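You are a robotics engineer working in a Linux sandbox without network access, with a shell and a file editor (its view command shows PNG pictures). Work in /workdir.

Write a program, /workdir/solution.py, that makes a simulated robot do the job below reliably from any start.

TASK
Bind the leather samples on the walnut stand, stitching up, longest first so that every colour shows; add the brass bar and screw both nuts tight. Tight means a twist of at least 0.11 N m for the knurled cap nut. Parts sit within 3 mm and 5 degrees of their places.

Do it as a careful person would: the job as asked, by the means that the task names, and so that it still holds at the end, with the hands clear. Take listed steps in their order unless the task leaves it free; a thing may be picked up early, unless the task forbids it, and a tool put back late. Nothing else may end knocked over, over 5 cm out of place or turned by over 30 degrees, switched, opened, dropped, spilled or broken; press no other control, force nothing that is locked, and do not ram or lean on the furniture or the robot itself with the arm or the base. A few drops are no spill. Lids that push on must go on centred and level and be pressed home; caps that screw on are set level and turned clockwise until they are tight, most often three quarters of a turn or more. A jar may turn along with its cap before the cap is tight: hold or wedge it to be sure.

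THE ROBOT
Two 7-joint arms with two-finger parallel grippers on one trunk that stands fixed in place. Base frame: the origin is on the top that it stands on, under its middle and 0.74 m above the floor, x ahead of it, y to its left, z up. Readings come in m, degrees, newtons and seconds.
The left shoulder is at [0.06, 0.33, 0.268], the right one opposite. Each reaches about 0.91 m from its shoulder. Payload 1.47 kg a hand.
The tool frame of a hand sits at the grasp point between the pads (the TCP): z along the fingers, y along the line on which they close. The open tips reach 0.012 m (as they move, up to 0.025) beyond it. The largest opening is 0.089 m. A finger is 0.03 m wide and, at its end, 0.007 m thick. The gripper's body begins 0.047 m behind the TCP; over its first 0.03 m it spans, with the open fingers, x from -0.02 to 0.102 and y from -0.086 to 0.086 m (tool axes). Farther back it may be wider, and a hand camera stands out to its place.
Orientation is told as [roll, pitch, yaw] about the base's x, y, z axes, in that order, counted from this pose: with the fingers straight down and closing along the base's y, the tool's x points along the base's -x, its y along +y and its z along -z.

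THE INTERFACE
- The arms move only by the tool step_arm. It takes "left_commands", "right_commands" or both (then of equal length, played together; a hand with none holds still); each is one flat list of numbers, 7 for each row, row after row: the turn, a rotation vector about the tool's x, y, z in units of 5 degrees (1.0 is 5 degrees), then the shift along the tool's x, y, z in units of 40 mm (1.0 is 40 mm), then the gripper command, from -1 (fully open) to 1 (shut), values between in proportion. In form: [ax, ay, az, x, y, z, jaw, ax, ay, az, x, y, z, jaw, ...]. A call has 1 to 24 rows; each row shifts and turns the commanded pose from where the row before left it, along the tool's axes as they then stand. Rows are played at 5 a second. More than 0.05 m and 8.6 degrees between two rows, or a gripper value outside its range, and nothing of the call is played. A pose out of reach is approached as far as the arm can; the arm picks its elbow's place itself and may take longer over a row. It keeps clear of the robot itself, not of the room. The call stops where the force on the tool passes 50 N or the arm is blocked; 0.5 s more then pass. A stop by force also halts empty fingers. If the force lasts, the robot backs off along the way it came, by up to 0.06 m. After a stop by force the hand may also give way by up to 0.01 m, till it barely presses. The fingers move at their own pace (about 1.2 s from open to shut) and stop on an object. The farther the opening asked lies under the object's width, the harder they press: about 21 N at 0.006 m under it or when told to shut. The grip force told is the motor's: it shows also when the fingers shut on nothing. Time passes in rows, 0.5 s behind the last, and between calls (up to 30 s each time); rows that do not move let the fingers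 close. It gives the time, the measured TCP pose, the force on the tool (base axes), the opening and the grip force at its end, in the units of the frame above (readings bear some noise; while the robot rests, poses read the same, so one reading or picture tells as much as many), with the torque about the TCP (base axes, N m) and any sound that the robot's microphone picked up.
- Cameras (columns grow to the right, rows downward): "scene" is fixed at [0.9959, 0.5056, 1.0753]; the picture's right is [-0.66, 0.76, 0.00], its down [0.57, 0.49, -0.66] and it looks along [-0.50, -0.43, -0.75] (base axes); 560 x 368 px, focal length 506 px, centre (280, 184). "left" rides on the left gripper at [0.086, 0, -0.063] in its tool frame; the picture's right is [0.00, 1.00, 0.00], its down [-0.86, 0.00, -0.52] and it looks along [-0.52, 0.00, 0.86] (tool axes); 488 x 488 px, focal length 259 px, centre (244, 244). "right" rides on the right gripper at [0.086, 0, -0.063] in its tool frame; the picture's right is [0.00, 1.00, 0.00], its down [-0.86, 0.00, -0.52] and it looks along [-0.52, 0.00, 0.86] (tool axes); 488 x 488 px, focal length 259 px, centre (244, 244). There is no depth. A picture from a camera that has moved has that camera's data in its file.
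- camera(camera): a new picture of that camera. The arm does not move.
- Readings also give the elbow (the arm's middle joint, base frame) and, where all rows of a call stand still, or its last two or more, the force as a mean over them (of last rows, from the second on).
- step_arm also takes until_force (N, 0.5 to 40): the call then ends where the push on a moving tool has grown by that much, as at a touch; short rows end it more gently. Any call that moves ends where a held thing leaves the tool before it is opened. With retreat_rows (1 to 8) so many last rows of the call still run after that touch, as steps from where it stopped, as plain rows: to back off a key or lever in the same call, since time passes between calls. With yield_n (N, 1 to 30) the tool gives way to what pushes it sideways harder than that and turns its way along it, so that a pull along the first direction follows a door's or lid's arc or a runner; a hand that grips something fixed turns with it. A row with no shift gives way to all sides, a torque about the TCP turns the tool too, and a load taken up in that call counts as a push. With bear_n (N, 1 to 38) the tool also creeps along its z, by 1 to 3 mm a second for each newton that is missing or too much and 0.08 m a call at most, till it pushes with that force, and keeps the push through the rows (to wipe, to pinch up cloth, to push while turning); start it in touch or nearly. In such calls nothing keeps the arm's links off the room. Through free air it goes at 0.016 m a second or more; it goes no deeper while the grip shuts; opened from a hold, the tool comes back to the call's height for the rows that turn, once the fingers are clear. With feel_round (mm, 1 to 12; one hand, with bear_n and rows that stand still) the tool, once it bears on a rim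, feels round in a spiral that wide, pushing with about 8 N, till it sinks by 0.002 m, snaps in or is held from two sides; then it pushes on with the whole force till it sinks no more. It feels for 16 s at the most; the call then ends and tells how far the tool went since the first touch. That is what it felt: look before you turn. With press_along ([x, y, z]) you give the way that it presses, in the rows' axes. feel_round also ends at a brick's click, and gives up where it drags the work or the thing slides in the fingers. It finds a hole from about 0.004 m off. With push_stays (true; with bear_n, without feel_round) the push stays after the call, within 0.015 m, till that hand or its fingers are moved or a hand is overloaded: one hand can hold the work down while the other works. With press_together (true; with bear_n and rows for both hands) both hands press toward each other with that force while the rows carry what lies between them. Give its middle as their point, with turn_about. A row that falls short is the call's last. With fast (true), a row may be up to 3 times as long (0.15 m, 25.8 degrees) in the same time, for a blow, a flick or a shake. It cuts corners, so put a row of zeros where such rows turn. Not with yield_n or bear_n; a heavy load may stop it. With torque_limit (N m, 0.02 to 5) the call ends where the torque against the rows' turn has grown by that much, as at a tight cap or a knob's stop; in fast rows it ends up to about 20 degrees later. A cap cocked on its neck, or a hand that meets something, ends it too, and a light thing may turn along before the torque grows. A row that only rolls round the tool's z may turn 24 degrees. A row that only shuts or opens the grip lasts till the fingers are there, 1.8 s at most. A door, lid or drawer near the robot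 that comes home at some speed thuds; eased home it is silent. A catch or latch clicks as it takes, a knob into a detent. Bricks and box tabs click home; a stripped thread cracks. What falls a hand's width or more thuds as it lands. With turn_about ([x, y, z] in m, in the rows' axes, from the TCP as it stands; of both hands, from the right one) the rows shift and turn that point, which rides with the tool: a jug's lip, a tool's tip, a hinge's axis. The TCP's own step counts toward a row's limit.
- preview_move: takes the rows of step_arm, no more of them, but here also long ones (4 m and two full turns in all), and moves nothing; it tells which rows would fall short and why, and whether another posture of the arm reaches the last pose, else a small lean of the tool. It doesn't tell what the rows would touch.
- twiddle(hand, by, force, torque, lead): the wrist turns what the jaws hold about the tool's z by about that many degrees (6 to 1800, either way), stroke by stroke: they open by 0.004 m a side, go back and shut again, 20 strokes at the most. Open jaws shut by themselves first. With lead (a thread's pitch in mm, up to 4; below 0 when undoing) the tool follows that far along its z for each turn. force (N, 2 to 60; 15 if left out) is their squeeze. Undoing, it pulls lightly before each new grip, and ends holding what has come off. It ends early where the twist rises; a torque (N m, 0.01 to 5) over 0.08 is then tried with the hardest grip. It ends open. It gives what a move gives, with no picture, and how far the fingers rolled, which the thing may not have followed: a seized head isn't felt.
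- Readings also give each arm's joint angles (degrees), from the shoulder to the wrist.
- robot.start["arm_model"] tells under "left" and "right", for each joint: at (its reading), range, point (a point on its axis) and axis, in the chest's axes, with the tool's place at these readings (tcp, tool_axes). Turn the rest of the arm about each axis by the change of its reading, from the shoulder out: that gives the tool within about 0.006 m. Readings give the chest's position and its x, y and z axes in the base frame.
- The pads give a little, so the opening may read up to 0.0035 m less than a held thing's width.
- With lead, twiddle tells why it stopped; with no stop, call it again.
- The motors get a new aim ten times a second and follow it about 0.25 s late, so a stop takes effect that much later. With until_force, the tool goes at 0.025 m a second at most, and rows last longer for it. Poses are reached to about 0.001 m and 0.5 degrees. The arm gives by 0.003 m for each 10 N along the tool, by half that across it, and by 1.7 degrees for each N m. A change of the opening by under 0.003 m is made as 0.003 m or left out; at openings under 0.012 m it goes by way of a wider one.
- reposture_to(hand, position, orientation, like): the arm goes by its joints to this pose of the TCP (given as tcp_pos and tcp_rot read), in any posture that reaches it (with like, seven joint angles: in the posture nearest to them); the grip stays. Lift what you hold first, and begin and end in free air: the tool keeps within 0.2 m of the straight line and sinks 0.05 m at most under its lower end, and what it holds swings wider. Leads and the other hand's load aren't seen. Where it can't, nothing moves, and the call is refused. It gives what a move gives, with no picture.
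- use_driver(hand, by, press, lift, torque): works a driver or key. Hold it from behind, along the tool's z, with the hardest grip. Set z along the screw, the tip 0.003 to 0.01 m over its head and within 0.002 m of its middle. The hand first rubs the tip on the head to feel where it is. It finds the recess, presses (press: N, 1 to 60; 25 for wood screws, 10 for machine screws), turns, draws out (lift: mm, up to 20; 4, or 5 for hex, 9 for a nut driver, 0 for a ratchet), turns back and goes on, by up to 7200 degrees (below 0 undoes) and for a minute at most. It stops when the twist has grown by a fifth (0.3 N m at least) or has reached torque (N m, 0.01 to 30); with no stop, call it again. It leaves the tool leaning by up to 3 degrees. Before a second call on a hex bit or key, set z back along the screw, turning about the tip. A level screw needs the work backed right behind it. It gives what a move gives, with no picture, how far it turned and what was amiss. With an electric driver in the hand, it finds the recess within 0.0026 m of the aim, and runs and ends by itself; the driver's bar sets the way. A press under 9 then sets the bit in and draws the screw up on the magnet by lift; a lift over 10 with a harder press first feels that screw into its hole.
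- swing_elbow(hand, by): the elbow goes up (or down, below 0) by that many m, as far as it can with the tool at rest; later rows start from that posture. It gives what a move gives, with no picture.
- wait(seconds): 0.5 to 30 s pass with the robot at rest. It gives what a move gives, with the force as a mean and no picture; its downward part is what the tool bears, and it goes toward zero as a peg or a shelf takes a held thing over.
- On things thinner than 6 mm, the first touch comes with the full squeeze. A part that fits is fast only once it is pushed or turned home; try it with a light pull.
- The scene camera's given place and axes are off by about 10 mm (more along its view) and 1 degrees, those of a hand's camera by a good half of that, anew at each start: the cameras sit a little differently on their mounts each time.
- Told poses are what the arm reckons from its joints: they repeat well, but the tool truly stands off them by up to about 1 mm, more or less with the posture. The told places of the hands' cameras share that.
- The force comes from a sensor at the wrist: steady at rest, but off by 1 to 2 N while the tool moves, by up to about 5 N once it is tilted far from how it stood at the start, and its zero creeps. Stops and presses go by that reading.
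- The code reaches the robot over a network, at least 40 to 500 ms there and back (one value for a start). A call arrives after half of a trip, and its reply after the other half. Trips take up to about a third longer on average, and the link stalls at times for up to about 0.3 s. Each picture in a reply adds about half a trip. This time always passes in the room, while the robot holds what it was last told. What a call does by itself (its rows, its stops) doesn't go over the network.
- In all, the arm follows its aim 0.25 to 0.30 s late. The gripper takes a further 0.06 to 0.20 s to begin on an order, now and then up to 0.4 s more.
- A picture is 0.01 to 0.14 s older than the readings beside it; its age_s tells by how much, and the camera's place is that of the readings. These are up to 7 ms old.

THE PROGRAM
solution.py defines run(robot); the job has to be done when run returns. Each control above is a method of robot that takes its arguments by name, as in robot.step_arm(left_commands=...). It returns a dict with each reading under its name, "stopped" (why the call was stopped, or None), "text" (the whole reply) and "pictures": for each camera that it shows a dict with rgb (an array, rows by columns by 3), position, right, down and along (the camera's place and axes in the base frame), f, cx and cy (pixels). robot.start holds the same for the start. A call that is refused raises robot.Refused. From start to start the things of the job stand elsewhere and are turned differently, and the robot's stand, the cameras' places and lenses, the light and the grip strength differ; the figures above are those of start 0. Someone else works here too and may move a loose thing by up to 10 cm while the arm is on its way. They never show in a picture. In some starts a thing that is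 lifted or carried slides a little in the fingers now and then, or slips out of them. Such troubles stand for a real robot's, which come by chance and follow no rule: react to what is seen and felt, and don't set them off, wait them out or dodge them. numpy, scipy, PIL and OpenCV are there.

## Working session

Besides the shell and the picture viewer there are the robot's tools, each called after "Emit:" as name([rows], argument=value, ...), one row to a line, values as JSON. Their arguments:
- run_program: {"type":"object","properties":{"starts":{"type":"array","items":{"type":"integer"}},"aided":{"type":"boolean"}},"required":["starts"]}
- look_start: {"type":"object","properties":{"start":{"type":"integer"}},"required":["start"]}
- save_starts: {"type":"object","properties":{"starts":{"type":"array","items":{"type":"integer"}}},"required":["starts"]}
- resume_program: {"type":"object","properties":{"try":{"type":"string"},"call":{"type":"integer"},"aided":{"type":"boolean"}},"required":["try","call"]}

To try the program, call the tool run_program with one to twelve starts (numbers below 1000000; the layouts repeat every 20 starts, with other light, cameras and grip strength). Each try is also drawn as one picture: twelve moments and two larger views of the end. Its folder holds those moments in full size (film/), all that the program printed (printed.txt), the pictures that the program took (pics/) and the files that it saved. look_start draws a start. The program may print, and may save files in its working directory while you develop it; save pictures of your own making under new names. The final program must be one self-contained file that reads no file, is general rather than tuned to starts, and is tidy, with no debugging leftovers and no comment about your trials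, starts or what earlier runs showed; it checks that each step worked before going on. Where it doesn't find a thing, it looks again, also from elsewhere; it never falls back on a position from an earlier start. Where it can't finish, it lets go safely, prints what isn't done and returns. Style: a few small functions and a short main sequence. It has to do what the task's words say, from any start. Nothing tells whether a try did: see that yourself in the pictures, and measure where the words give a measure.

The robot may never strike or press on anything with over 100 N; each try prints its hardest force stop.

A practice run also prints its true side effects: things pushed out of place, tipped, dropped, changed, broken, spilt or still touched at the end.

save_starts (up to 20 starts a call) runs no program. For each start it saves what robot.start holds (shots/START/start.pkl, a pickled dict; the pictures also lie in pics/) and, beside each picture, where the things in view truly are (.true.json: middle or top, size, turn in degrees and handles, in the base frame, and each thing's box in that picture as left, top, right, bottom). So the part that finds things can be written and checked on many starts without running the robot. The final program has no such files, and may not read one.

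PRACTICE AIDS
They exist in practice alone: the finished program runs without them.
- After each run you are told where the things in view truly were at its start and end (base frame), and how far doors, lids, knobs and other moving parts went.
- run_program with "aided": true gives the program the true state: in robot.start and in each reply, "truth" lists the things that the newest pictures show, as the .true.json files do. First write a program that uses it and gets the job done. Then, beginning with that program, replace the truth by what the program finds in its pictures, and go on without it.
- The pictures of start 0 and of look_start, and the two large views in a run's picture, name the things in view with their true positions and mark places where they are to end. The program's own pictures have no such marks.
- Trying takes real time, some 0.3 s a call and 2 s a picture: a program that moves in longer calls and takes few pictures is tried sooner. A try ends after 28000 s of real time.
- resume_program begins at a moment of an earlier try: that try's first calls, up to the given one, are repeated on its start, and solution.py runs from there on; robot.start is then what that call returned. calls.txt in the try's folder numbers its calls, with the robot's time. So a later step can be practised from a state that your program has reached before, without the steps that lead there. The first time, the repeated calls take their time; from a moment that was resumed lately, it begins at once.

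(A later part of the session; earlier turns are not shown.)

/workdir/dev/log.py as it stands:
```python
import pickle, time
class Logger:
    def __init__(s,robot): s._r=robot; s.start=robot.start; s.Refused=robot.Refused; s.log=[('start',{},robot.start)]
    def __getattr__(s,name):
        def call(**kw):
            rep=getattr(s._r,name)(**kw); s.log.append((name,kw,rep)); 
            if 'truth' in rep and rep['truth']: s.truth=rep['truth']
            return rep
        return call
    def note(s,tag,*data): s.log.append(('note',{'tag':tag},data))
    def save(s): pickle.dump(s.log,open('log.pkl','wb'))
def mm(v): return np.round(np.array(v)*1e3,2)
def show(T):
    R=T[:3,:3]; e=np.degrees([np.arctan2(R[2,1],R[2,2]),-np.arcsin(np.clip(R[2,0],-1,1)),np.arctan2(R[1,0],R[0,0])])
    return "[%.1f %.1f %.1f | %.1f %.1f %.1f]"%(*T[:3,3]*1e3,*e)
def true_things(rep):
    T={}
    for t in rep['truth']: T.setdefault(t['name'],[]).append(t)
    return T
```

```bash
cd /workdir; ls; ls src dev; wc -l src/*.py; cat mk.sh; cat /tmp/sub.py
```

```text
dev
m.png
m2.png
mk.sh
pics
runs
shots
solution.py
src
src_v1
src_v2
start0
tab.py
tr.sh
dev:
a_geom.py
b_shapes.py
base0.py
c_view.py
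cal.pkl
calls.py
d_arm.py
dist.py
drops.py
e1.py
e2.py
e3.py
e4.py
e5.py
e6.py
e7.py
fing.py
geo.py
geo2.py
geo3.py
geo4.py
iktest.py
kin.py
load.py
log.py
m_left.npy
m_right.npy
s1.py
s2.py
st.py
state.py
stats.py
surveys.py
trace.py
v0.py
x1.py
x2.py
x3.py
x4.py

src:
a_geom.py
b_shapes.py
c_view.py
d_arm.py
e_find.py
f_brass.py
g_parts.py
h_bench.py
i_job.py
  158 src/a_geom.py
   75 src/b_shapes.py
  115 src/c_view.py
  191 src/d_arm.py
  137 src/e_find.py
  105 src/f_brass.py
  118 src/g_parts.py
  208 src/h_bench.py
  366 src/i_job.py
 1473 total
#!/bin/bash
# dev build: ./mk.sh [extra files]; final build: ./mk.sh final
cd /workdir
if [ "$1" = final ]; then cat src/*.py > solution.py; else cat src/*.py dev/log.py dev/trace.py "$@" > solution.py; fi
python -c "import solution" && rm -f trace.txt
def sub(f,a,b):
    p='/workdir/src/'+[x for x in __import__('os').listdir('/workdir/src') if x.startswith(f)][0]; s=open(p).read()
    assert s.count(a)==1,(f,s.count(a),a[:60]); open(p,'w').write(s.replace(a,b))
def cut(f,a,z,b):
    p='/workdir/src/'+[x for x in __import__('os').listdir('/workdir/src') if x.startswith(f)][0]; s=open(p).read()
    assert s.count(a)==1,(f,s.count(a),a[:60]); i=s.index(a); j=s.index(z,i) if z else len(s); open(p,'w').write(s[:i]+b+s[j:])
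```

```bash
cd /workdir; cat src/d_arm.py src/h_bench.py
```

```text
# ---------------------------------------------------------------- arms

WALL = -0.12
JOINTS_LOW, JOINTS_HIGH = (-160, -100, -160, 35, -160, 18, -168), (160, 100, 160, 172, 160, 160, 168)


class Arm:
    def __init__(self, robot, side):
        self.robot, self.side, self.mount = robot, side, CAMERA
        self.sense = 1 if side == "left" else -1
        self.model = {key: np.array(value) for key, value in robot.start["arm_model"][side].items()}
        self.chest = robot.start["chest position"]
        self.shoulder = self.model["point"][0] + self.chest
        self.home = shift(*self.shoulder) @ turn(z=40 * self.sense) @ shift(0.4, 0, 0.05) @ turn(z=40 * self.sense) @ DOWN
        self.read(robot.start)
        self.aim, self.jaw, self.stopped = self.tool, -1.0, None
        self.load, self.held, self.span = None, None, 0.0

    def read(self, reply):
        angles = Rotation.from_euler("xyz", reply[self.side + "_tcp_rot"], degrees=True)
        self.tool = pose(angles.as_matrix(), reply[self.side + "_tcp_pos"]) @ DOWN
        self.opening, self.elbow = reply[self.side + "_gripper_width"], reply[self.side + "_elbow"]
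        self.joints, self.twist = np.array(reply[self.side + "_joint angles"]), reply[self.side + "_ft_torque"][2]
        return reply

    def call(self, control, **arguments):
        try:
            return getattr(self.robot, control)(**arguments)
        except self.robot.Refused as refusal:
            raise Trouble(f"{control} was refused: {refusal}") from None

    def use(self, skill, **arguments):
        """Calls one of the robot's own skills."""
        reply = self.read(self.call(skill, hand=self.side, **arguments))
        self.aim = self.tool
        return reply

    def play(self, control, rows, **options):
        return self.call(control, **{self.side + "_commands": np.ravel(rows).tolist()}, **options)

    def polar(self, point):
        x, y, _ = point - self.shoulder
        return np.array([np.hypot(x, y), np.degrees(np.arctan2(y, x)), point[2]])

    def bearing(self, tool):
        return self.polar(carry(tool, (0, 0, -0.2)))[1]

    def winding(self, tool, middle=180):
        """How far the wrist is rolled from one of its stops; the other lies at 360."""
        return middle + wrap(self.sense * (heading(levelled(tool @ DOWN)) - self.bearing(tool)) - middle)

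    def chain(self, joints):
        """The tool's pose at these joint angles, and a point and the direction of each axis."""
        frame, points, axes = shift(*self.chest), [], []
        for angle, point, axis in zip(joints - self.model["at"], self.model["point"], self.model["axis"]):
            points.append(carry(frame, point))
            axes.append(frame[:3, :3] @ axis)
            frame = frame @ shift(*point) @ turn(*angle * axis) @ shift(*-point)
        return frame @ pose(self.model["tool_axes"].T, self.model["tcp"]), np.array(points), np.array(axes)

    def postures(self, path):
        """Along the path: how far the tool falls short, the joint angles and a point on each axis, as the arm moves them least."""
        joints = self.joints
        tool, points, axes = self.chain(joints)
        for goal in path:
            for _ in range(2):
                rates = np.vstack([np.cross(axes, tool[:3, 3] - points).T, axes.T])
                error = np.r_[(goal - tool)[:3, 3], np.radians(tool[:3, :3] @ turn_between(tool, goal))]
                joints = joints + np.degrees(rates.T @ np.linalg.solve(rates @ rates.T + 1e-5 * np.eye(6), error))
                tool, points, axes = self.chain(joints)
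            yield distance(tool, goal), joints, points

    def comfortable(self, path):
        """Whether the arm stays well inside its limits along the path, with the elbow up and clear of the pole and the other arm."""
        for short, joints, points in self.postures(path):
            links = np.vstack([np.linspace(points[k], points[k + 1], 8) for k in (1, 3, 5)])
            if (short > 0.003 or (joints < JOINTS_LOW).any() or (joints > JOINTS_HIGH).any()
                    or points[3, 0] < WALL or points[3, 2] < 0.33 or np.hypot(*links[:, :2].T).min() < 0.09
                    or np.hypot(*(links - self.shoulder * (1, -1, 1))[:, :2].T).min() < 0.185):
                return False
        return True

    def sweep(self, start, goal):
        """Poses that lead round the shoulder to the goal, rolling the way that the wrist allows."""
        def coordinates(tool):
            winding = self.winding(tool, self.joints[6] + 180 if tool is self.aim else 180)
            return np.r_[self.polar(tool[:3, 3]), lean(tool @ DOWN), self.bearing(tool) + self.sense * winding]

        first, last = coordinates(start), coordinates(goal)
        count = 2 + int(np.max(abs(last - first) / (0.025, 2.5, 0.025, 6, 6, 6, 7)))
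        return [shift(*self.shoulder[:2]) @ turn(z=bearing) @ shift(radius, 0, z) @ turn(z=-bearing) @ turn(*leaning) @ turn(z=roll) @ DOWN
                for radius, bearing, z, *leaning, roll in np.linspace(first, last, count)]

    def rows(self, goals, step, angle_step=8.4):
        rows, last = [], self.aim
        for goal in goals:
            angle, way = turn_between(last, goal), goal[:3, 3] - last[:3, 3]
            count = 1 + int(max(np.linalg.norm(way) / step, np.linalg.norm(angle) / angle_step))
            for k in range(count):
                axes = (last @ turn(*angle * k / count))[:3, :3]
                rows.append([*angle / count / 5, *axes.T @ way / count / 0.04, self.jaw])
            last = goal
        return np.array(rows)

    def can_follow(self, path):
        rows = self.rows(path[::-1][::1 + len(path) // 23][::-1], 1, 180)
        return "every row is in reach" in self.play("preview_move", rows)["text"]

    def move(self, *goals, step=0.045, **options):
        """Goes straight from pose to pose; tells whether the last one was reached."""
        rows = self.rows(goals, step)
        for first in range(0, len(rows), 24):
            reply = self.read(self.play("step_arm", rows[first:first + 24], **options))
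            self.stopped = reply["stopped"]
            if self.stopped or "out of reach" in reply["text"]:
                self.aim = self.tool
                return False
        self.aim = goals[-1] if distance(goals[-1], self.tool) < 0.0015 else pose(goals[-1][:3, :3], self.tool[:3, 3])
        return True

    def glide(self, path, step=0.045):
        """Like move, but raises the elbow on the way wherever it would come near the wall."""
        near = [points[3, 0] < WALL + 0.08 for _, _, points in self.postures(path)]
        first = near.index(True) if any(near) else len(path)
        if first and not self.move(*path[:first], step=step):
            return False
        if first == len(path):
            return True
        self.raise_elbow()
        return self.move(path[first], step=step) and self.glide(path[first + 1:], step)

    def raise_elbow(self):
        self.use("swing_elbow", by=0.1)
        if self.elbow[0] < WALL + 0.05:
            raise Trouble(f"the {self.side} elbow is too near the wall")

    def settle(self, goal):
        self.move(goal)
        self.rest()
        self.move(goal)

    def lower(self, goal, force=3, step=0.002):
        """Goes gently toward the goal until it is there or touches something."""
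        return self.move(goal, step=step, until_force=force)

    def feel_round(self, millimetres):
        """Bears down lightly and circles until the load sinks over a post."""
        self.read(self.play("step_arm", [(0, 0, 0, 0, 0, 0, self.jaw)] * 3, bear_n=4, feel_round=millimetres))
        self.aim = self.tool

    def reposture(self):
        """Goes home by the joints, which brings back the plain elbow-up posture."""
        angles = Rotation.from_matrix((self.home @ DOWN)[:3, :3]).as_euler("xyz", degrees=True)
        like = [-self.sense * self.bearing(self.home), -15, 0, 120, 0, 75, self.winding(self.home) - 180]
        self.use("reposture_to", position=self.home[:3, 3].tolist(), orientation=angles.tolist(), like=like)

    def open_to(self, opening):
        self.jaw = float(np.clip(1 - 2 * opening / FULLY_OPEN, -1, 1))

    def grip(self, opening):
        self.open_to(opening)
        self.move(self.aim)

    def clasp(self, span):
        """Closes on a thing of this width; tells whether it is there."""
        self.span = span
        self.grip(span - 0.009)
        return self.has_hold()

    def has_hold(self):
        return abs(self.opening - self.span) < 0.002

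    def check_load(self):
        if self.load and not self.has_hold():
            raise Trouble(f"{self.load.name} slipped out of the fingers")

    def release(self):
        self.grip(self.span + PLAY)
        self.load = None

    def rest(self):
        """Lets the arm settle, and draws the reckoned aim toward where the tool truly stands."""
        self.read(self.call("wait", seconds=0.5))
        drift = 0.4 * (inv(self.aim) @ self.tool)[:3, 3]
        self.aim = self.aim @ shift(*drift) @ turn(*0.4 * turn_between(self.aim, self.tool))

    def look(self):
        self.rest()
        return View(self.call("camera", camera=self.side)["pictures"][self.side], self)


# ---------------------------------------------------------------- the bench

TABLE = Box(HERE, (-0.04, 0.52), (-0.29, 0.41), (-0.02, 0))
BOARD = Box(HERE, (-BOARD_LENGTH / 2, BOARD_LENGTH / 2), (-BOARD_WIDTH / 2, BOARD_WIDTH / 2), (0, BOARD_THICK))
STAND = Box(HERE, (STAND_BACK, STAND_FRONT), (-STAND_HALF, STAND_HALF), (0, STAND_TOP))
NAME_PLATE = Box(HERE, (STAND_FRONT, STAND_FRONT + 0.001), (-0.03, 0.03), (0.004, 0.014))
POSTS = [Box(shift(y=y), (-0.003, 0.003), (-0.003, 0.003), (0, POST_TOP)) for y in (-HOLE_Y, HOLE_Y)]
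ROBOT = [Box(HERE, (-0.1, 0.08), (-0.028, 0.028), (0, 0.115)), Box(HERE, (-0.025, 0.02), (-0.02, 0.02), (0, 1)),
         Box(HERE, (-0.05, 0.05), (-0.05, 0.05), (0, 0.05))] + [
         Box(shift(0.06, y), (-0.05, 0.05), (-0.05, 0.05), (0, 0.33)) for y in (-0.33, 0.33)]
OUT_OF_BOUNDS = ROBOT + [Box(HERE, (-1, 1), (-1, 1), (-1, 0)), Box(HERE, (-1, -0.045), (-1, 1), (0, 0.15)),
                         Box(HERE, (-1, WALL), (-1, 1), (0, 1))]
MARGINS = [Box(HERE, (-1, 1), (-1, -0.31), (0, 0.13)), Box(HERE, (-1, 1), (0.45, 1), (0, 0.06))]
SIDEWAYS = np.array([1, 1, 0])
SURVEY = [shift(x, y, 0.19) @ turn(z=10) @ turn(y=pitch) @ DOWN for x, y, pitch in
          ((0.36, 0.04, 25), (0.33, 0.14, 50), (0.36, 0.2, 25), (0.48, 0.2, 25), (0.47, -0.08, 25), (0.34, -0.14, 25), (0.28, -0.13, 28))]


class Bench:
    """The arms, of which one works while the other is parked, and what is known of the things before them."""

    def __init__(self, robot):
        self.arms = [Arm(robot, "left"), Arm(robot, "right")]
        self.arm, self.chance, self.doubt = self.arms[0], np.random.default_rng(0), 0.0
        self.samples = [Sample(number) for number in range(len(SAMPLE_LENGTHS))]
        self.bar = Bar()
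        self.parts = self.samples + [self.bar, Nut(-1), Nut(1)]
        self.stand, self.boards, self.pedestals, self.spots, self.bound = None, [], [], [], []

    def stack(self):
        return [part.body.moved(self.stand @ part.place) for part in self.bound]

    def outline(self, eye):
        """The stand's edges that the stack leaves in sight, and the bar's once it is on."""
        edges, offset = stand_outline(eye), np.r_[Bar.place[:3, 3], 0, 0, 0]
        for part in self.bound:
            edges = edges[~part.body.moved(part.place).hides(eye, edges[:, :3], 0.0008)]
        return np.vstack([edges, bar_outline(eye - offset[:3]) + offset]) if self.bar in self.bound else edges

    def ground(self):
        """What things can lie on."""
        stand = [STAND.moved(self.stand)] if self.stand is not None else []
        return [TABLE] + [BOARD.moved(board) for board in self.boards] + self.pedestals + stand + self.stack()

    def posts(self):
        return [post.moved(self.stand) for post in POSTS if self.stand is not None]

    def things(self, but=None):
        """Everything on the table, with a little room round it."""
        loose = [part.box() for part in self.parts if part.frame is not None and part is not but]
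        return [box.moved(HERE, 0.0015 * SIDEWAYS) for box in self.ground() + self.posts() + loose + self.spots]

    def route(self, arm, start, goal, opening):
        """The path from start to goal, raised as far as it takes to pass over everything."""
        path, things, heights = arm.sweep(start, goal), self.things(), []
        for tool in path:
            boxes = hand_boxes(tool, opening) + ([arm.load.body.moved(tool @ arm.held)] if arm.load else [])
            heights.append(tool[2, 3] + max(0, headroom(boxes, things, 0.02), headroom(boxes, OUT_OF_BOUNDS + MARGINS)))
        heights = np.max([heights, heights[:1] + heights[:-1], heights[1:] + heights[-1:]], 0)
        heights = np.minimum(np.maximum.accumulate(heights), np.maximum.accumulate(heights[::-1])[::-1])
        return [shift(z=min(height - tool[2, 3], 0.7)) @ tool for tool, height in zip(path, heights)]

    def travel(self, goal, opening=None):
        """Takes the working arm up, across and down to the goal; an empty hand gets the opening once it is up."""
        arm = self.arm
        path = self.route(arm, arm.aim, goal, opening or arm.opening)
        if max(tool[2, 3] for tool in path) > 0.5:
            raise Trouble(f"there is no way for the {arm.side} arm")
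        self.follow(path[:1], 0.02)
        if opening:
            arm.open_to(opening)
        self.follow(path[1:], 0.045)
        if distance(arm.aim, goal) > 0.001:
            self.follow([goal], 0.02)

    def follow(self, path, step):
        arm = self.arm
        arm.glide(path, step)
        arm.check_load()
        if arm.stopped or distance(arm.tool, path[-1]) > 0.012:
            raise Trouble(f"the {arm.side} arm did not get through")

    def park(self):
        if lowest(hand_boxes(self.arm.aim, self.arm.opening)) < POST_TOP + 0.1:
            self.travel(self.arm.home)
        self.arm.reposture()

    def take_up(self, arm):
        if arm is not self.arm:
            self.park()
            self.arm = arm

    def choose(self, plans, opening):
        """The cheapest of the plans (cost, poses, anything) that an arm can follow; that arm goes to work."""
        def effort(plan, arm):
            rolling = abs(arm.winding(plan[1][0]) - arm.winding(arm.aim)) / 720
            return plan[0] + rolling + 0.6 * (arm is not self.arm) + self.doubt * self.chance.random()

        arms = [self.arm] if self.arm.load else self.arms
        for plan, arm in sorted(itertools.product(plans, arms), key=lambda pair: effort(*pair)):
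            legs = list(zip([arm.aim, *plan[1]], plan[1]))
            if arm.comfortable([tool for leg in legs for tool in arm.sweep(*leg)]):
                path = [tool for start, goal in legs for tool in self.route(arm, start, goal, opening) + [goal]]
                if arm.comfortable(path):
                    self.take_up(arm)
                    if arm.can_follow(path):
                        return plan
        return None

    def is_free(self, tool, opening, margin):
        return headroom(hand_boxes(tool, opening), self.things() + OUT_OF_BOUNDS + MARGINS, margin) <= 0

    def look_from(self, tool):
        self.travel(tool, FULLY_OPEN)
        return self.arm.look()

    def look_round(self, point, size):
        """Two close pictures of a place, from different sides."""
        plans, views = [], []
        for reach, pitch, yaw, aside in itertools.product((0.1, 0.15, 0.24), (0, 20, 40), range(0, 360, 30), (0, -0.5, 0.5)):
            tool = turn(z=yaw) @ turn(y=pitch) @ DOWN
            back = -(tool @ CAMERA)[:3, :3] @ unit(np.array([aside, -0.05, 1]))
            tool = shift(*point + (reach + size / 2) * back - (tool @ CAMERA)[:3, 3]) @ tool
            hidden = any(box.hides(point + 0.1 * back, point, 0.008) for box in ROBOT)
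            if not hidden and self.is_free(tool, FULLY_OPEN, 0.01):
                plans.append((12 * reach + abs(aside) / 2 + abs(np.degrees(np.arccos(back[2])) - 30) / 15, [tool], back))
        for _ in range(2):
            plan = self.choose(plans, FULLY_OPEN)
            if plan:
                views.append(self.look_from(plan[1][0]))
                plans = [other for other in plans if other[2] @ plan[2] < 0.82]
        return views

    def refit_stand(self, view):
        carried = [self.arm.load.body.moved(view.tool @ self.arm.held)] if self.arm.load else []
        stand, support = refit([view], self.outline, self.stand, (0, 0, 3, 0.005, 0.005, 0.001), carried)
        if support < 0.3:
            raise Trouble("the stand is not where it was")
        self.stand = stand

    def calibrate(self, arm):
        """Measures how the arm's camera sits, and with it the stand."""
        self.take_up(arm)
        views = [self.look_from(self.stand @ shift(x, 0, 0.14) @ turn(z=yaw * arm.sense) @ DOWN)
                 for x, yaw in ((0.07, 0), (0.03, 0), (0, 40))]
        fit_mount(arm, views, (0.6, 0.6, 0.6), 0.018)
        stand, support = level_mount(arm, views, self.stand, [])
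        if support < 0.4:
            raise Trouble("the stand does not show clearly")
        self.stand = stand

    def survey(self):
        """Finds the stand and every loose thing, each time from a little elsewhere."""
        left, aside = self.arms[0], shift(*self.doubt * self.chance.uniform(-0.02, 0.02, 2))
        self.take_up(left)
        views = [self.look_from(aside @ tool) for tool in SURVEY]
        if not self.boards:
            fit_mount(left, views, (0.6, 0.6, 0.6), 0.018)
        self.find_stand(views)
        if not self.boards:
            for arm in self.arms:
                self.calibrate(arm)
        self.find_parts(views)

    def find_stand(self, views):
        stand, support = follow_stand(views, self.outline, self.stand) if self.boards else find_stand(views)
        if support < 0.3:
            raise Trouble("the stand is not to be seen")
        self.stand = stand

    def sunk(self, part, frame):
        """How deep the part would lie in the ground or in a loose sample at this frame; below zero, how high above."""
        loose = [sample.box(-0.016 * SIDEWAYS) for sample in self.samples if sample.frame is not None and sample is not part]
        return headroom([part.body.moved(frame, -0.004 * SIDEWAYS)], self.ground() + loose)

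    def find_samples(self, views):
        """Looks for the loose samples where they were, then everywhere; the clearest sighting counts first."""
        loose, found = self.samples[len(self.bound):], []
        for sample in loose:
            sample.confirm(views)
        for sample in loose:
            if sample.frame is None:
                sightings = fit_sample(views, sample.length, lambda guess: self.sunk(sample, guess) < 0.025)
                found += [(support - 0.2 * (abs(frame[2, 3] - SAMPLE_REST) > 0.004), frame, sample) for frame, support in sightings]
        for _, frame, sample in sorted(found, key=lambda sighting: -sighting[0]):
            if sample.frame is None and self.sunk(sample, frame) < 0.0035:
                sample.frame = frame

    def find_parts(self, views):
        self.find_samples(views)
        if not self.boards:
            self.find_boards(views)
        for part in self.parts[len(self.samples):]:
            part.frame = None
        known = [sample.box((0, 0, 0.005)) for sample in self.samples if sample.frame is not None] + self.stack()
        spots = brass_spots(views, self.ground(), known + self.posts() + [NAME_PLATE.moved(self.stand)])
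        self.spots = sorted(spots, key=lambda spot: -spot.frame[0, 3])

    def find_boards(self, views):
        if any(sample.frame is None for sample in self.samples):
            raise Trouble("not all samples are to be seen")
        middles = [shift(*sample.box().frame[:2, 3]) @ turn(z=heading(sample.frame)) for sample in self.samples]
        for side in (1, -1):
            self.boards.append(find_board(views, [middle for middle in middles if side * (middle - self.stand)[1, 3] > 0])[0])
        self.pedestals = [Box(middle, (0.008 - length / 2, length / 2 - 0.008), (-0.012, 0.012), (0, SAMPLE_REST - SAMPLE_THICK))
                          for middle, length in zip(middles, SAMPLE_LENGTHS)]
```

```bash
cd /workdir; cat src/i_job.py
```

```text
# ---------------------------------------------------------------- picking up and putting down

def locate(bench, part):
    """Makes sure of where the part lies, if need be by a close look at each likely spot."""
    for spot in sorted(bench.spots, key=lambda spot: (spot.frame[2, 3] > 0.035, abs(2 * spot.half.max() - part.size) // 0.015)):
        if part.frame is None and not isinstance(part, Sample):
            found = part.sightings(bench.look_round(spot.frame[:3, 3], part.size), spot.frame[:3, 3])
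            part.frame, _ = best(sighting for sighting in found if bench.sunk(part, sighting[0]) < 0.007)
            if part.frame is not None:
                bench.spots.remove(spot)
    if part.frame is None:
        raise Trouble(f"{part.name} is not to be seen")
    depth = bench.sunk(part, part.frame)
    if -0.004 < depth < 0.007 and tilt(part.frame) % 179 < 2:
        part.frame = shift(z=depth + 0.0005 * isinstance(part, Nut)) @ part.frame


def backed(tool):
    """The pose from which the fingers go down round a part."""
    return shift(*0.03 * unit((0, 0, 1) - tool[2, 1] * tool[:3, 1])) @ tool


def lift_needed(bench, part, hold):
    """How much higher the hand has to stay to close on the part without touching anything else."""
    tool, core = part.frame @ hold.pose, part.box(-0.6 * part.body.half * abs(hold.pose[:3, 1]))
    hand = hand_boxes(tool, hold.width + PLAY) + hand_boxes(tool, hold.width)
    return max(0, headroom(hand, bench.things(part) + OUT_OF_BOUNDS + [core], 0.0008))


def grasps(bench, part, holds):
    """Those of the holds that the part's neighbours allow, with their full cost."""
    for hold in holds:
        tool = part.frame @ hold.pose
        if tilt(tool @ DOWN) < 62 and abs(tool[2, 1]) < 0.6:
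            lift = lift_needed(bench, part, hold)
            pad = Box(tool, (-0.0135, 0.0135), (0, 0), (0, finger_reach(hold.width)))
            if headroom([pad], [part.box(-part.rounding)]) > lift + 0.0013:
                astray = headroom(hand_boxes(tool, hold.width), MARGINS) > 0
                yield hold._replace(cost=hold.cost + 300 * lift + tilt(tool @ DOWN) / 45 + 2 * astray)


def plans_to_bind(bench, part):
    """Grasps from which the part can go straight to its place; a nut is first squeezed crosswise to centre it."""
    found = [[hold] for hold in grasps(bench, part, [hold for hold in part.holds() if hold.pitch == 0 and part.suits(hold)])]
    if isinstance(part, Nut):
        found = [[first, hold] for (first,), (hold,) in itertools.product(found, found) if abs(first.pose[:3, 1] @ hold.pose[:3, 1]) < 0.1]
    return [(holds[-1].cost, [part.frame @ hold.pose for hold in holds] + [part.seat(bench.stand, holds[-1].pose)], holds) for holds in found]


def plans_to_shift(bench, part):
    """Grasps from which the part can be put down elsewhere, the more nearly upright the better."""
    return [(hold.cost + max(0, hold.pitch - 60, -15 - hold.pitch) / 10, [part.frame @ hold.pose], [hold])
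            for hold in grasps(bench, part, part.holds())]


def squeeze(bench, part, hold):
    """Goes down round the part and closes the fingers on it."""
    arm, tool = bench.arm, shift(z=min(lift_needed(bench, part, hold), 0.015)) @ part.frame @ hold.pose
    if arm.glide(arm.sweep(arm.aim, backed(tool))):
        arm.lower(tool, force=6, step=0.01)
    if distance(arm.tool, tool) > 0.003:
        raise Trouble(f"something is in the way of the fingers at {part.name}")
    if not arm.clasp(hold.width):
        raise Trouble(f"the fingers did not close on {part.name}")
    off_middle = (inv(arm.tool) @ part.box().frame)[1, 3]
    part.frame = shift(*-off_middle * arm.tool[:3, 1]) @ part.frame


def pick_up(bench, part, holds):
    """Takes the part, unless a last look shows that it lies otherwise than was thought."""
    arm, thought = bench.arm, part.frame
    bench.travel(backed(part.frame @ holds[0].pose), holds[0].width + PLAY)
    if not part.follow(arm.look()):
        part.frame = None
        raise Trouble(f"{part.name} is not where it was")
    if distance(part.frame, thought) > 0.006 or np.linalg.norm(turn_between(part.frame, thought)) > 5:
        return False
    part.misses += 1
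    for hold in holds[:-1]:
        squeeze(bench, part, hold)
        arm.release()
        arm.move(backed(arm.aim))
    squeeze(bench, part, holds[-1])
    arm.load, arm.held, part.frame, part.misses = part, inv(arm.tool) @ part.frame, None, 0
    return True


def crowding(bench, part, frame):
    """How closely things stand round the part at this frame, from 0 (nothing near) to 3 (no room)."""
    return sum(headroom([part.body.moved(frame, room * SIDEWAYS)], bench.things(part)) > 0.001 for room in (0.003, 0.015, 0.03))


def rests(bench, part):
    """The upright poses in which the part can lie on a free pedestal or, if it is of brass, on a board."""
    if isinstance(part, Sample):
        places = [box.frame @ shift(z=box.half[2]) @ turn(z=yaw) for box in bench.pedestals for yaw in (0, 180)]
    else:
        places = [board @ shift(x, y, BOARD_THICK) @ turn(z=yaw) for board in bench.boards
                  for x in (0.02, 0.06, 0.1) for y in (-0.04, 0.04, 0.07) for yaw in range(0, 360, 30)]
    for place in places:
        frame = place @ shift(z=part.body.half[2]) @ inv(part.body.frame)
        if (crowded := crowding(bench, part, frame)) < 3:
            yield crowded + 5 * distance(place, shift(0.33)), frame


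def put_down(bench):
    """Lays what the hand holds on a free place, tipped no more than the hold demands."""
    arm, part, plans = bench.arm, bench.arm.load, []
    for (cost, rest), tip in itertools.product(rests(bench, part), range(-165, 181, 15)):
        frame = rest @ turn(*tip * arm.held[1, :3])
        if tilt(frame @ inv(arm.held) @ DOWN) < 62:
            upright, tipped = part.body.moved(rest).corners(), part.body.moved(frame).corners()
            foot = tipped[:, 2] < tipped[:, 2].min() + 0.001
            frame = shift(*(upright - tipped)[foot].mean(0)[:2], upright[:, 2].min() - tipped[:, 2].min()) @ frame
            tool = frame @ inv(arm.held)
            if bench.is_free(tool, arm.span, -0.001):
                plans.append((cost + abs(tip) / 10 + tilt(tool @ DOWN) / 60, [tool], rest))
    plan = bench.choose(plans, arm.span)
    if not plan:
        raise Trouble(f"there is no place to put {part.name} down")
    bench.travel(shift(z=0.012) @ plan[1][0])
    arm.lower(shift(z=-0.006) @ plan[1][0])
    arm.release()
    if isinstance(part, Sample):
        part.frame = plan[2]
    else:
        bench.spots.insert(0, part.body.moved(plan[2], 0.005 * SIDEWAYS))


def awkwardness(bench, part, middle):
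    """How hard the part would be to pick up if its middle came to lie over this point."""
    part = copy.copy(part)
    frame = shift(*middle[:2, 3]) @ turn(z=heading(middle)) @ inv(part.body.frame)
    part.frame = shift(z=headroom([part.body.moved(frame, (0.006 - part.body.half) * SIDEWAYS)], bench.things())) @ frame
    if headroom([part.box(-0.004 * SIDEWAYS)], bench.things()) > 0.002:
        return 5
    graspable = any(grasps(bench, part, (hold for hold in part.holds() if hold.pitch == 0)))
    return 2 * (not graspable) + crowding(bench, part, part.frame) / 3


def plans_to_drag(bench, part, frame):
    """The straight ways along which the shut fingers can slide the part, on the level or up its slope."""
    def depth(way):
        return headroom([part.body.moved(way @ frame, -0.003 * SIDEWAYS)], bench.things() + OUT_OF_BOUNDS + MARGINS)

    middle, wedged = frame @ part.body.frame, max(0, depth(HERE))
    on_top = shift(*middle[:3, 3]) @ shift(z=part.body.half[2] + finger_reach(0))
    for bearing in heading(middle) + np.arange(0, 360, 15):
        along = turn(z=bearing)[:2, 0]
        tools = [on_top @ turn(z=heading(middle) + yaw) @ DOWN for yaw in range(0, 360, 90)]
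        for reach in np.arange(0, 0.25, 0.01):
            way = shift(*reach * along, np.clip(-reach * along @ middle[:2, 2] / (middle[2, 2] + 1e-9), 0, 0.01))
            tools = [tool for tool in tools if bench.is_free(way @ tool, 0, 0)]
            if not tools or depth(way) > wedged + 0.002 or (way @ middle)[0, 3] > 0.485:
                break
            if reach:
                cost = awkwardness(bench, part, way @ middle) + 4 * abs(reach - 0.02)
                yield from ((cost, [tool, shift(*reach * along) @ tool], None) for tool in tools)


def drag(bench, part):
    """Slides a part that the fingers cannot get round to where they can, and looks for it anew."""
    frame, part.frame, part.misses = part.frame, None, 0
    plan = bench.choose(list(plans_to_drag(bench, part, frame)), 0.001)
    if not plan:
        raise Trouble(f"{part.name} is out of reach")
    arm, (start, end) = bench.arm, plan[1]
    bench.travel(shift(z=0.025) @ start, 0.001)
    arm.lower(shift(z=-0.005) @ start, step=0.005)
    arm.move(shift(*(end - start)[:3, 3]) @ arm.aim, step=0.005, bear_n=4)
    arm.move(shift(z=0.03) @ arm.aim)
    bench.survey()


def fetch(bench, part):
    """Picks the part up; if it lies badly, it is first laid out better."""
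    for _ in range(6):
        locate(bench, part)
        opening = max(part.widths.values()) + PLAY
        direct = bench.choose(plans_to_bind(bench, part), opening)
        plan = direct or bench.choose(plans_to_shift(bench, part), opening)
        if not plan or part.misses > 1:
            drag(bench, part)
        elif pick_up(bench, part, plan[2]):
            if direct:
                return
            put_down(bench)
    raise Trouble(f"{part.name} does not come to lie well")


# ---------------------------------------------------------------- binding

NUDGES = 0.001 * np.array([(0, 0), (0, 0), (1, 0), (-1, 0), (0.5, 1), (-0.5, -1), (-0.5, 1), (0.5, -1)])
NUT_GRIP = shift(z=0.0045 + finger_reach(Nut.size)) @ DOWN


def hover(bench):
    """Holds the load just before the posts and measures the stand, and a plate in the fingers, in one picture."""
    arm, part = bench.arm, bench.arm.load
    seat = part.seat(bench.stand, inv(arm.held))
    bench.travel(shift(*-0.03 * seat[:2, 0], POST_TOP + 0.018 - part.place[2, 3]) @ seat)
    view = arm.look()
    if isinstance(part, Plate):
        arm.held = inv(view.tool) @ part.in_fingers(view, view.tool @ arm.held)
    bench.refit_stand(view)
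    return part.seat(bench.stand, inv(arm.held))


def thread(bench, plate):
    """Lowers the held plate over the posts and lets go once it is down."""
    arm, over_posts = bench.arm, POST_TOP + plate.thick - plate.place[2, 3]
    for nudge in NUDGES:
        seat = shift(*nudge) @ hover(bench)
        arm.settle(shift(z=over_posts + 0.002) @ seat)
        if arm.lower(shift(z=over_posts - 0.006) @ seat) and arm.lower(shift(z=0.006) @ seat, force=6, step=0.01):
            arm.lower(shift(z=-0.003) @ seat)
        elif plate is bench.bar:
            arm.feel_round(3)
        arm.check_load()
        if (arm.tool - seat)[2, 3] < 0.008:
            return arm.release()
    raise Trouble(f"{plate.name} does not go over the posts")


def shows_in_place(bench, plate):
    """Looks at the stand, a second time if need be, to see whether the plate lies on top of the stack."""
    for height in (0.115, 0.135):
        tools = [bench.stand @ shift(plate.end) @ turn(z=yaw) @ shift(0.07, 0, height) @ DOWN for yaw in (0, 180)]
        plan = bench.choose([(0, [tool]) for tool in tools], FULLY_OPEN)
        if plan and plate.is_on(bench.stand, bench.look_from(plan[1][0]), bench.posts()):
            return True
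    return False


def bind(bench, plate):
    if not (plate.tried and shows_in_place(bench, plate)):
        fetch(bench, plate)
        plate.tried = True
        thread(bench, plate)
        if not shows_in_place(bench, plate):
            raise Trouble(f"{plate.name} does not show on the stack")
    plate.frame = None
    bench.bound.append(plate)


def touch_post(arm, above):
    """Lowers the held nut from this pose until it touches; tells at what height."""
    arm.settle(above)
    arm.lower(shift(z=-0.018) @ above)
    arm.check_load()
    return arm.tool[2, 3]


def start_nut(bench, nut):
    """Feels for the post's top beside the bore, then for the place where the nut sinks over it."""
    arm = bench.arm
    for nudge in ((0, 0), (0.003, 0), (-0.003, 0), (0, 0.003)):
        seat = shift(*nudge) @ hover(bench)
        top = touch_post(arm, shift(*0.0035 * seat[:2, 1], POST_TOP + 0.007 - nut.place[2, 3]) @ seat)
        arm.move(shift(z=0.003) @ arm.aim)
        top = max(top, touch_post(arm, shift(z=top + 0.003 - seat[2, 3]) @ seat))
        if top - arm.tool[2, 3] < 0.003:
            arm.feel_round(4)
        arm.check_load()
        if 0.003 <= top - arm.tool[2, 3] < 0.007 and np.hypot(*(arm.tool - seat)[:2, 3]) < 0.0055:
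            nut.turned = 0
            return
        arm.move(shift(z=top + 0.008 - arm.aim[2, 3]) @ arm.aim, step=0.005)
    raise Trouble(f"{nut.name} does not go onto its post")


def finds_on_post(bench, nut):
    """Goes down round the post and tells whether the fingers close on the nut there."""
    plan = bench.choose([(0, [nut.seat(bench.stand, NUT_GRIP)])], nut.size + PLAY)
    if not plan:
        return False
    bench.travel(backed(plan[1][0]), nut.size + PLAY)
    bench.refit_stand(bench.arm.look())
    found = bench.arm.lower(nut.seat(bench.stand, NUT_GRIP), force=6, step=0.01) and bench.arm.clasp(nut.size)
    bench.arm.release()
    return found


def stroke(arm, nut, goal):
    """Grips the nut and turns it toward the goal; tells whether the twist against that rose far enough."""
    idle, start = arm.twist, arm.tool
    if not arm.clasp(nut.size):
        raise Trouble(f"{nut.name} fell off its post")
    arm.move(goal, torque_limit=FIRM)
    nut.turned += turn_between(start, arm.tool)[2]
    return arm.has_hold() and ("torque" in (arm.stopped or "") or abs(arm.twist - idle) > TIGHT)


def tighten(bench, nut):
    """Runs the nut down stroke by stroke, until it has twice in a row resisted with more than the twist asked for."""
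    arm, seat, firm = bench.arm, nut.seat(bench.stand, NUT_GRIP), 0
    middle = pose(seat[:3, :3], arm.tool[:3, 3]) @ turn(z=arm.sense * (arm.winding(seat) - 75))
    for _ in range(45):
        firm = firm + 1 if stroke(arm, nut, middle @ turn(z=STROKE / 2)) else 0
        arm.grip(nut.size + 0.009)
        arm.load = None
        if firm == 2:
            break
        if arm.elbow[0] < WALL + 0.1:
            arm.raise_elbow()
        middle = middle @ shift(z=min(THREAD_PITCH * STROKE / 360, (middle - seat)[2, 3]))
        arm.move(middle @ turn(z=-STROKE / 2))
    else:
        raise Trouble(f"{nut.name} does not get tight")
    if nut.turned < 900:
        arm.use("twiddle", by=-nut.turned - 360, lead=-1000 * THREAD_PITCH)
        arm.load = nut
        raise Trouble(f"{nut.name} jams high on its post")


def fasten(bench, nut):
    if not (nut.tried and finds_on_post(bench, nut)):
        fetch(bench, nut)
        nut.tried = True
        start_nut(bench, nut)
    tighten(bench, nut)
    bench.bound.append(nut)


# ---------------------------------------------------------------- the job

def let_go(bench):
    """Puts down what the hand still holds and parks the arm."""
    arm = bench.arm
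    arm.rest()
    if arm.load and arm.has_hold():
        put_down(bench)
    else:
        arm.grip(arm.opening + PLAY)
    arm.load = None
    bench.park()


def persist(bench, step, *arguments):
    """Does a step; after trouble it lets go, looks at everything afresh and tries again."""
    for attempt in range(6):
        bench.doubt = min(attempt / 2, 1.5)
        try:
            if attempt:
                let_go(bench)
            if attempt or not bench.boards:
                bench.survey()
            return step(bench, *arguments)
        except Trouble as trouble:
            reason = trouble
            print(f"Trouble: {reason}.")
    raise reason


def run(robot):
    bench = Bench(robot)
    try:
        for arm in bench.arms[::-1]:
            arm.reposture()
        for part in bench.parts:
            persist(bench, fasten if isinstance(part, Nut) else bind, part)
        print("The samples are bound and both nuts are tight.")
    except Trouble:
        print("Not done:", ", ".join(part.name for part in bench.parts if part not in bench.bound))
    with contextlib.suppress(Trouble):
        let_go(bench)
```

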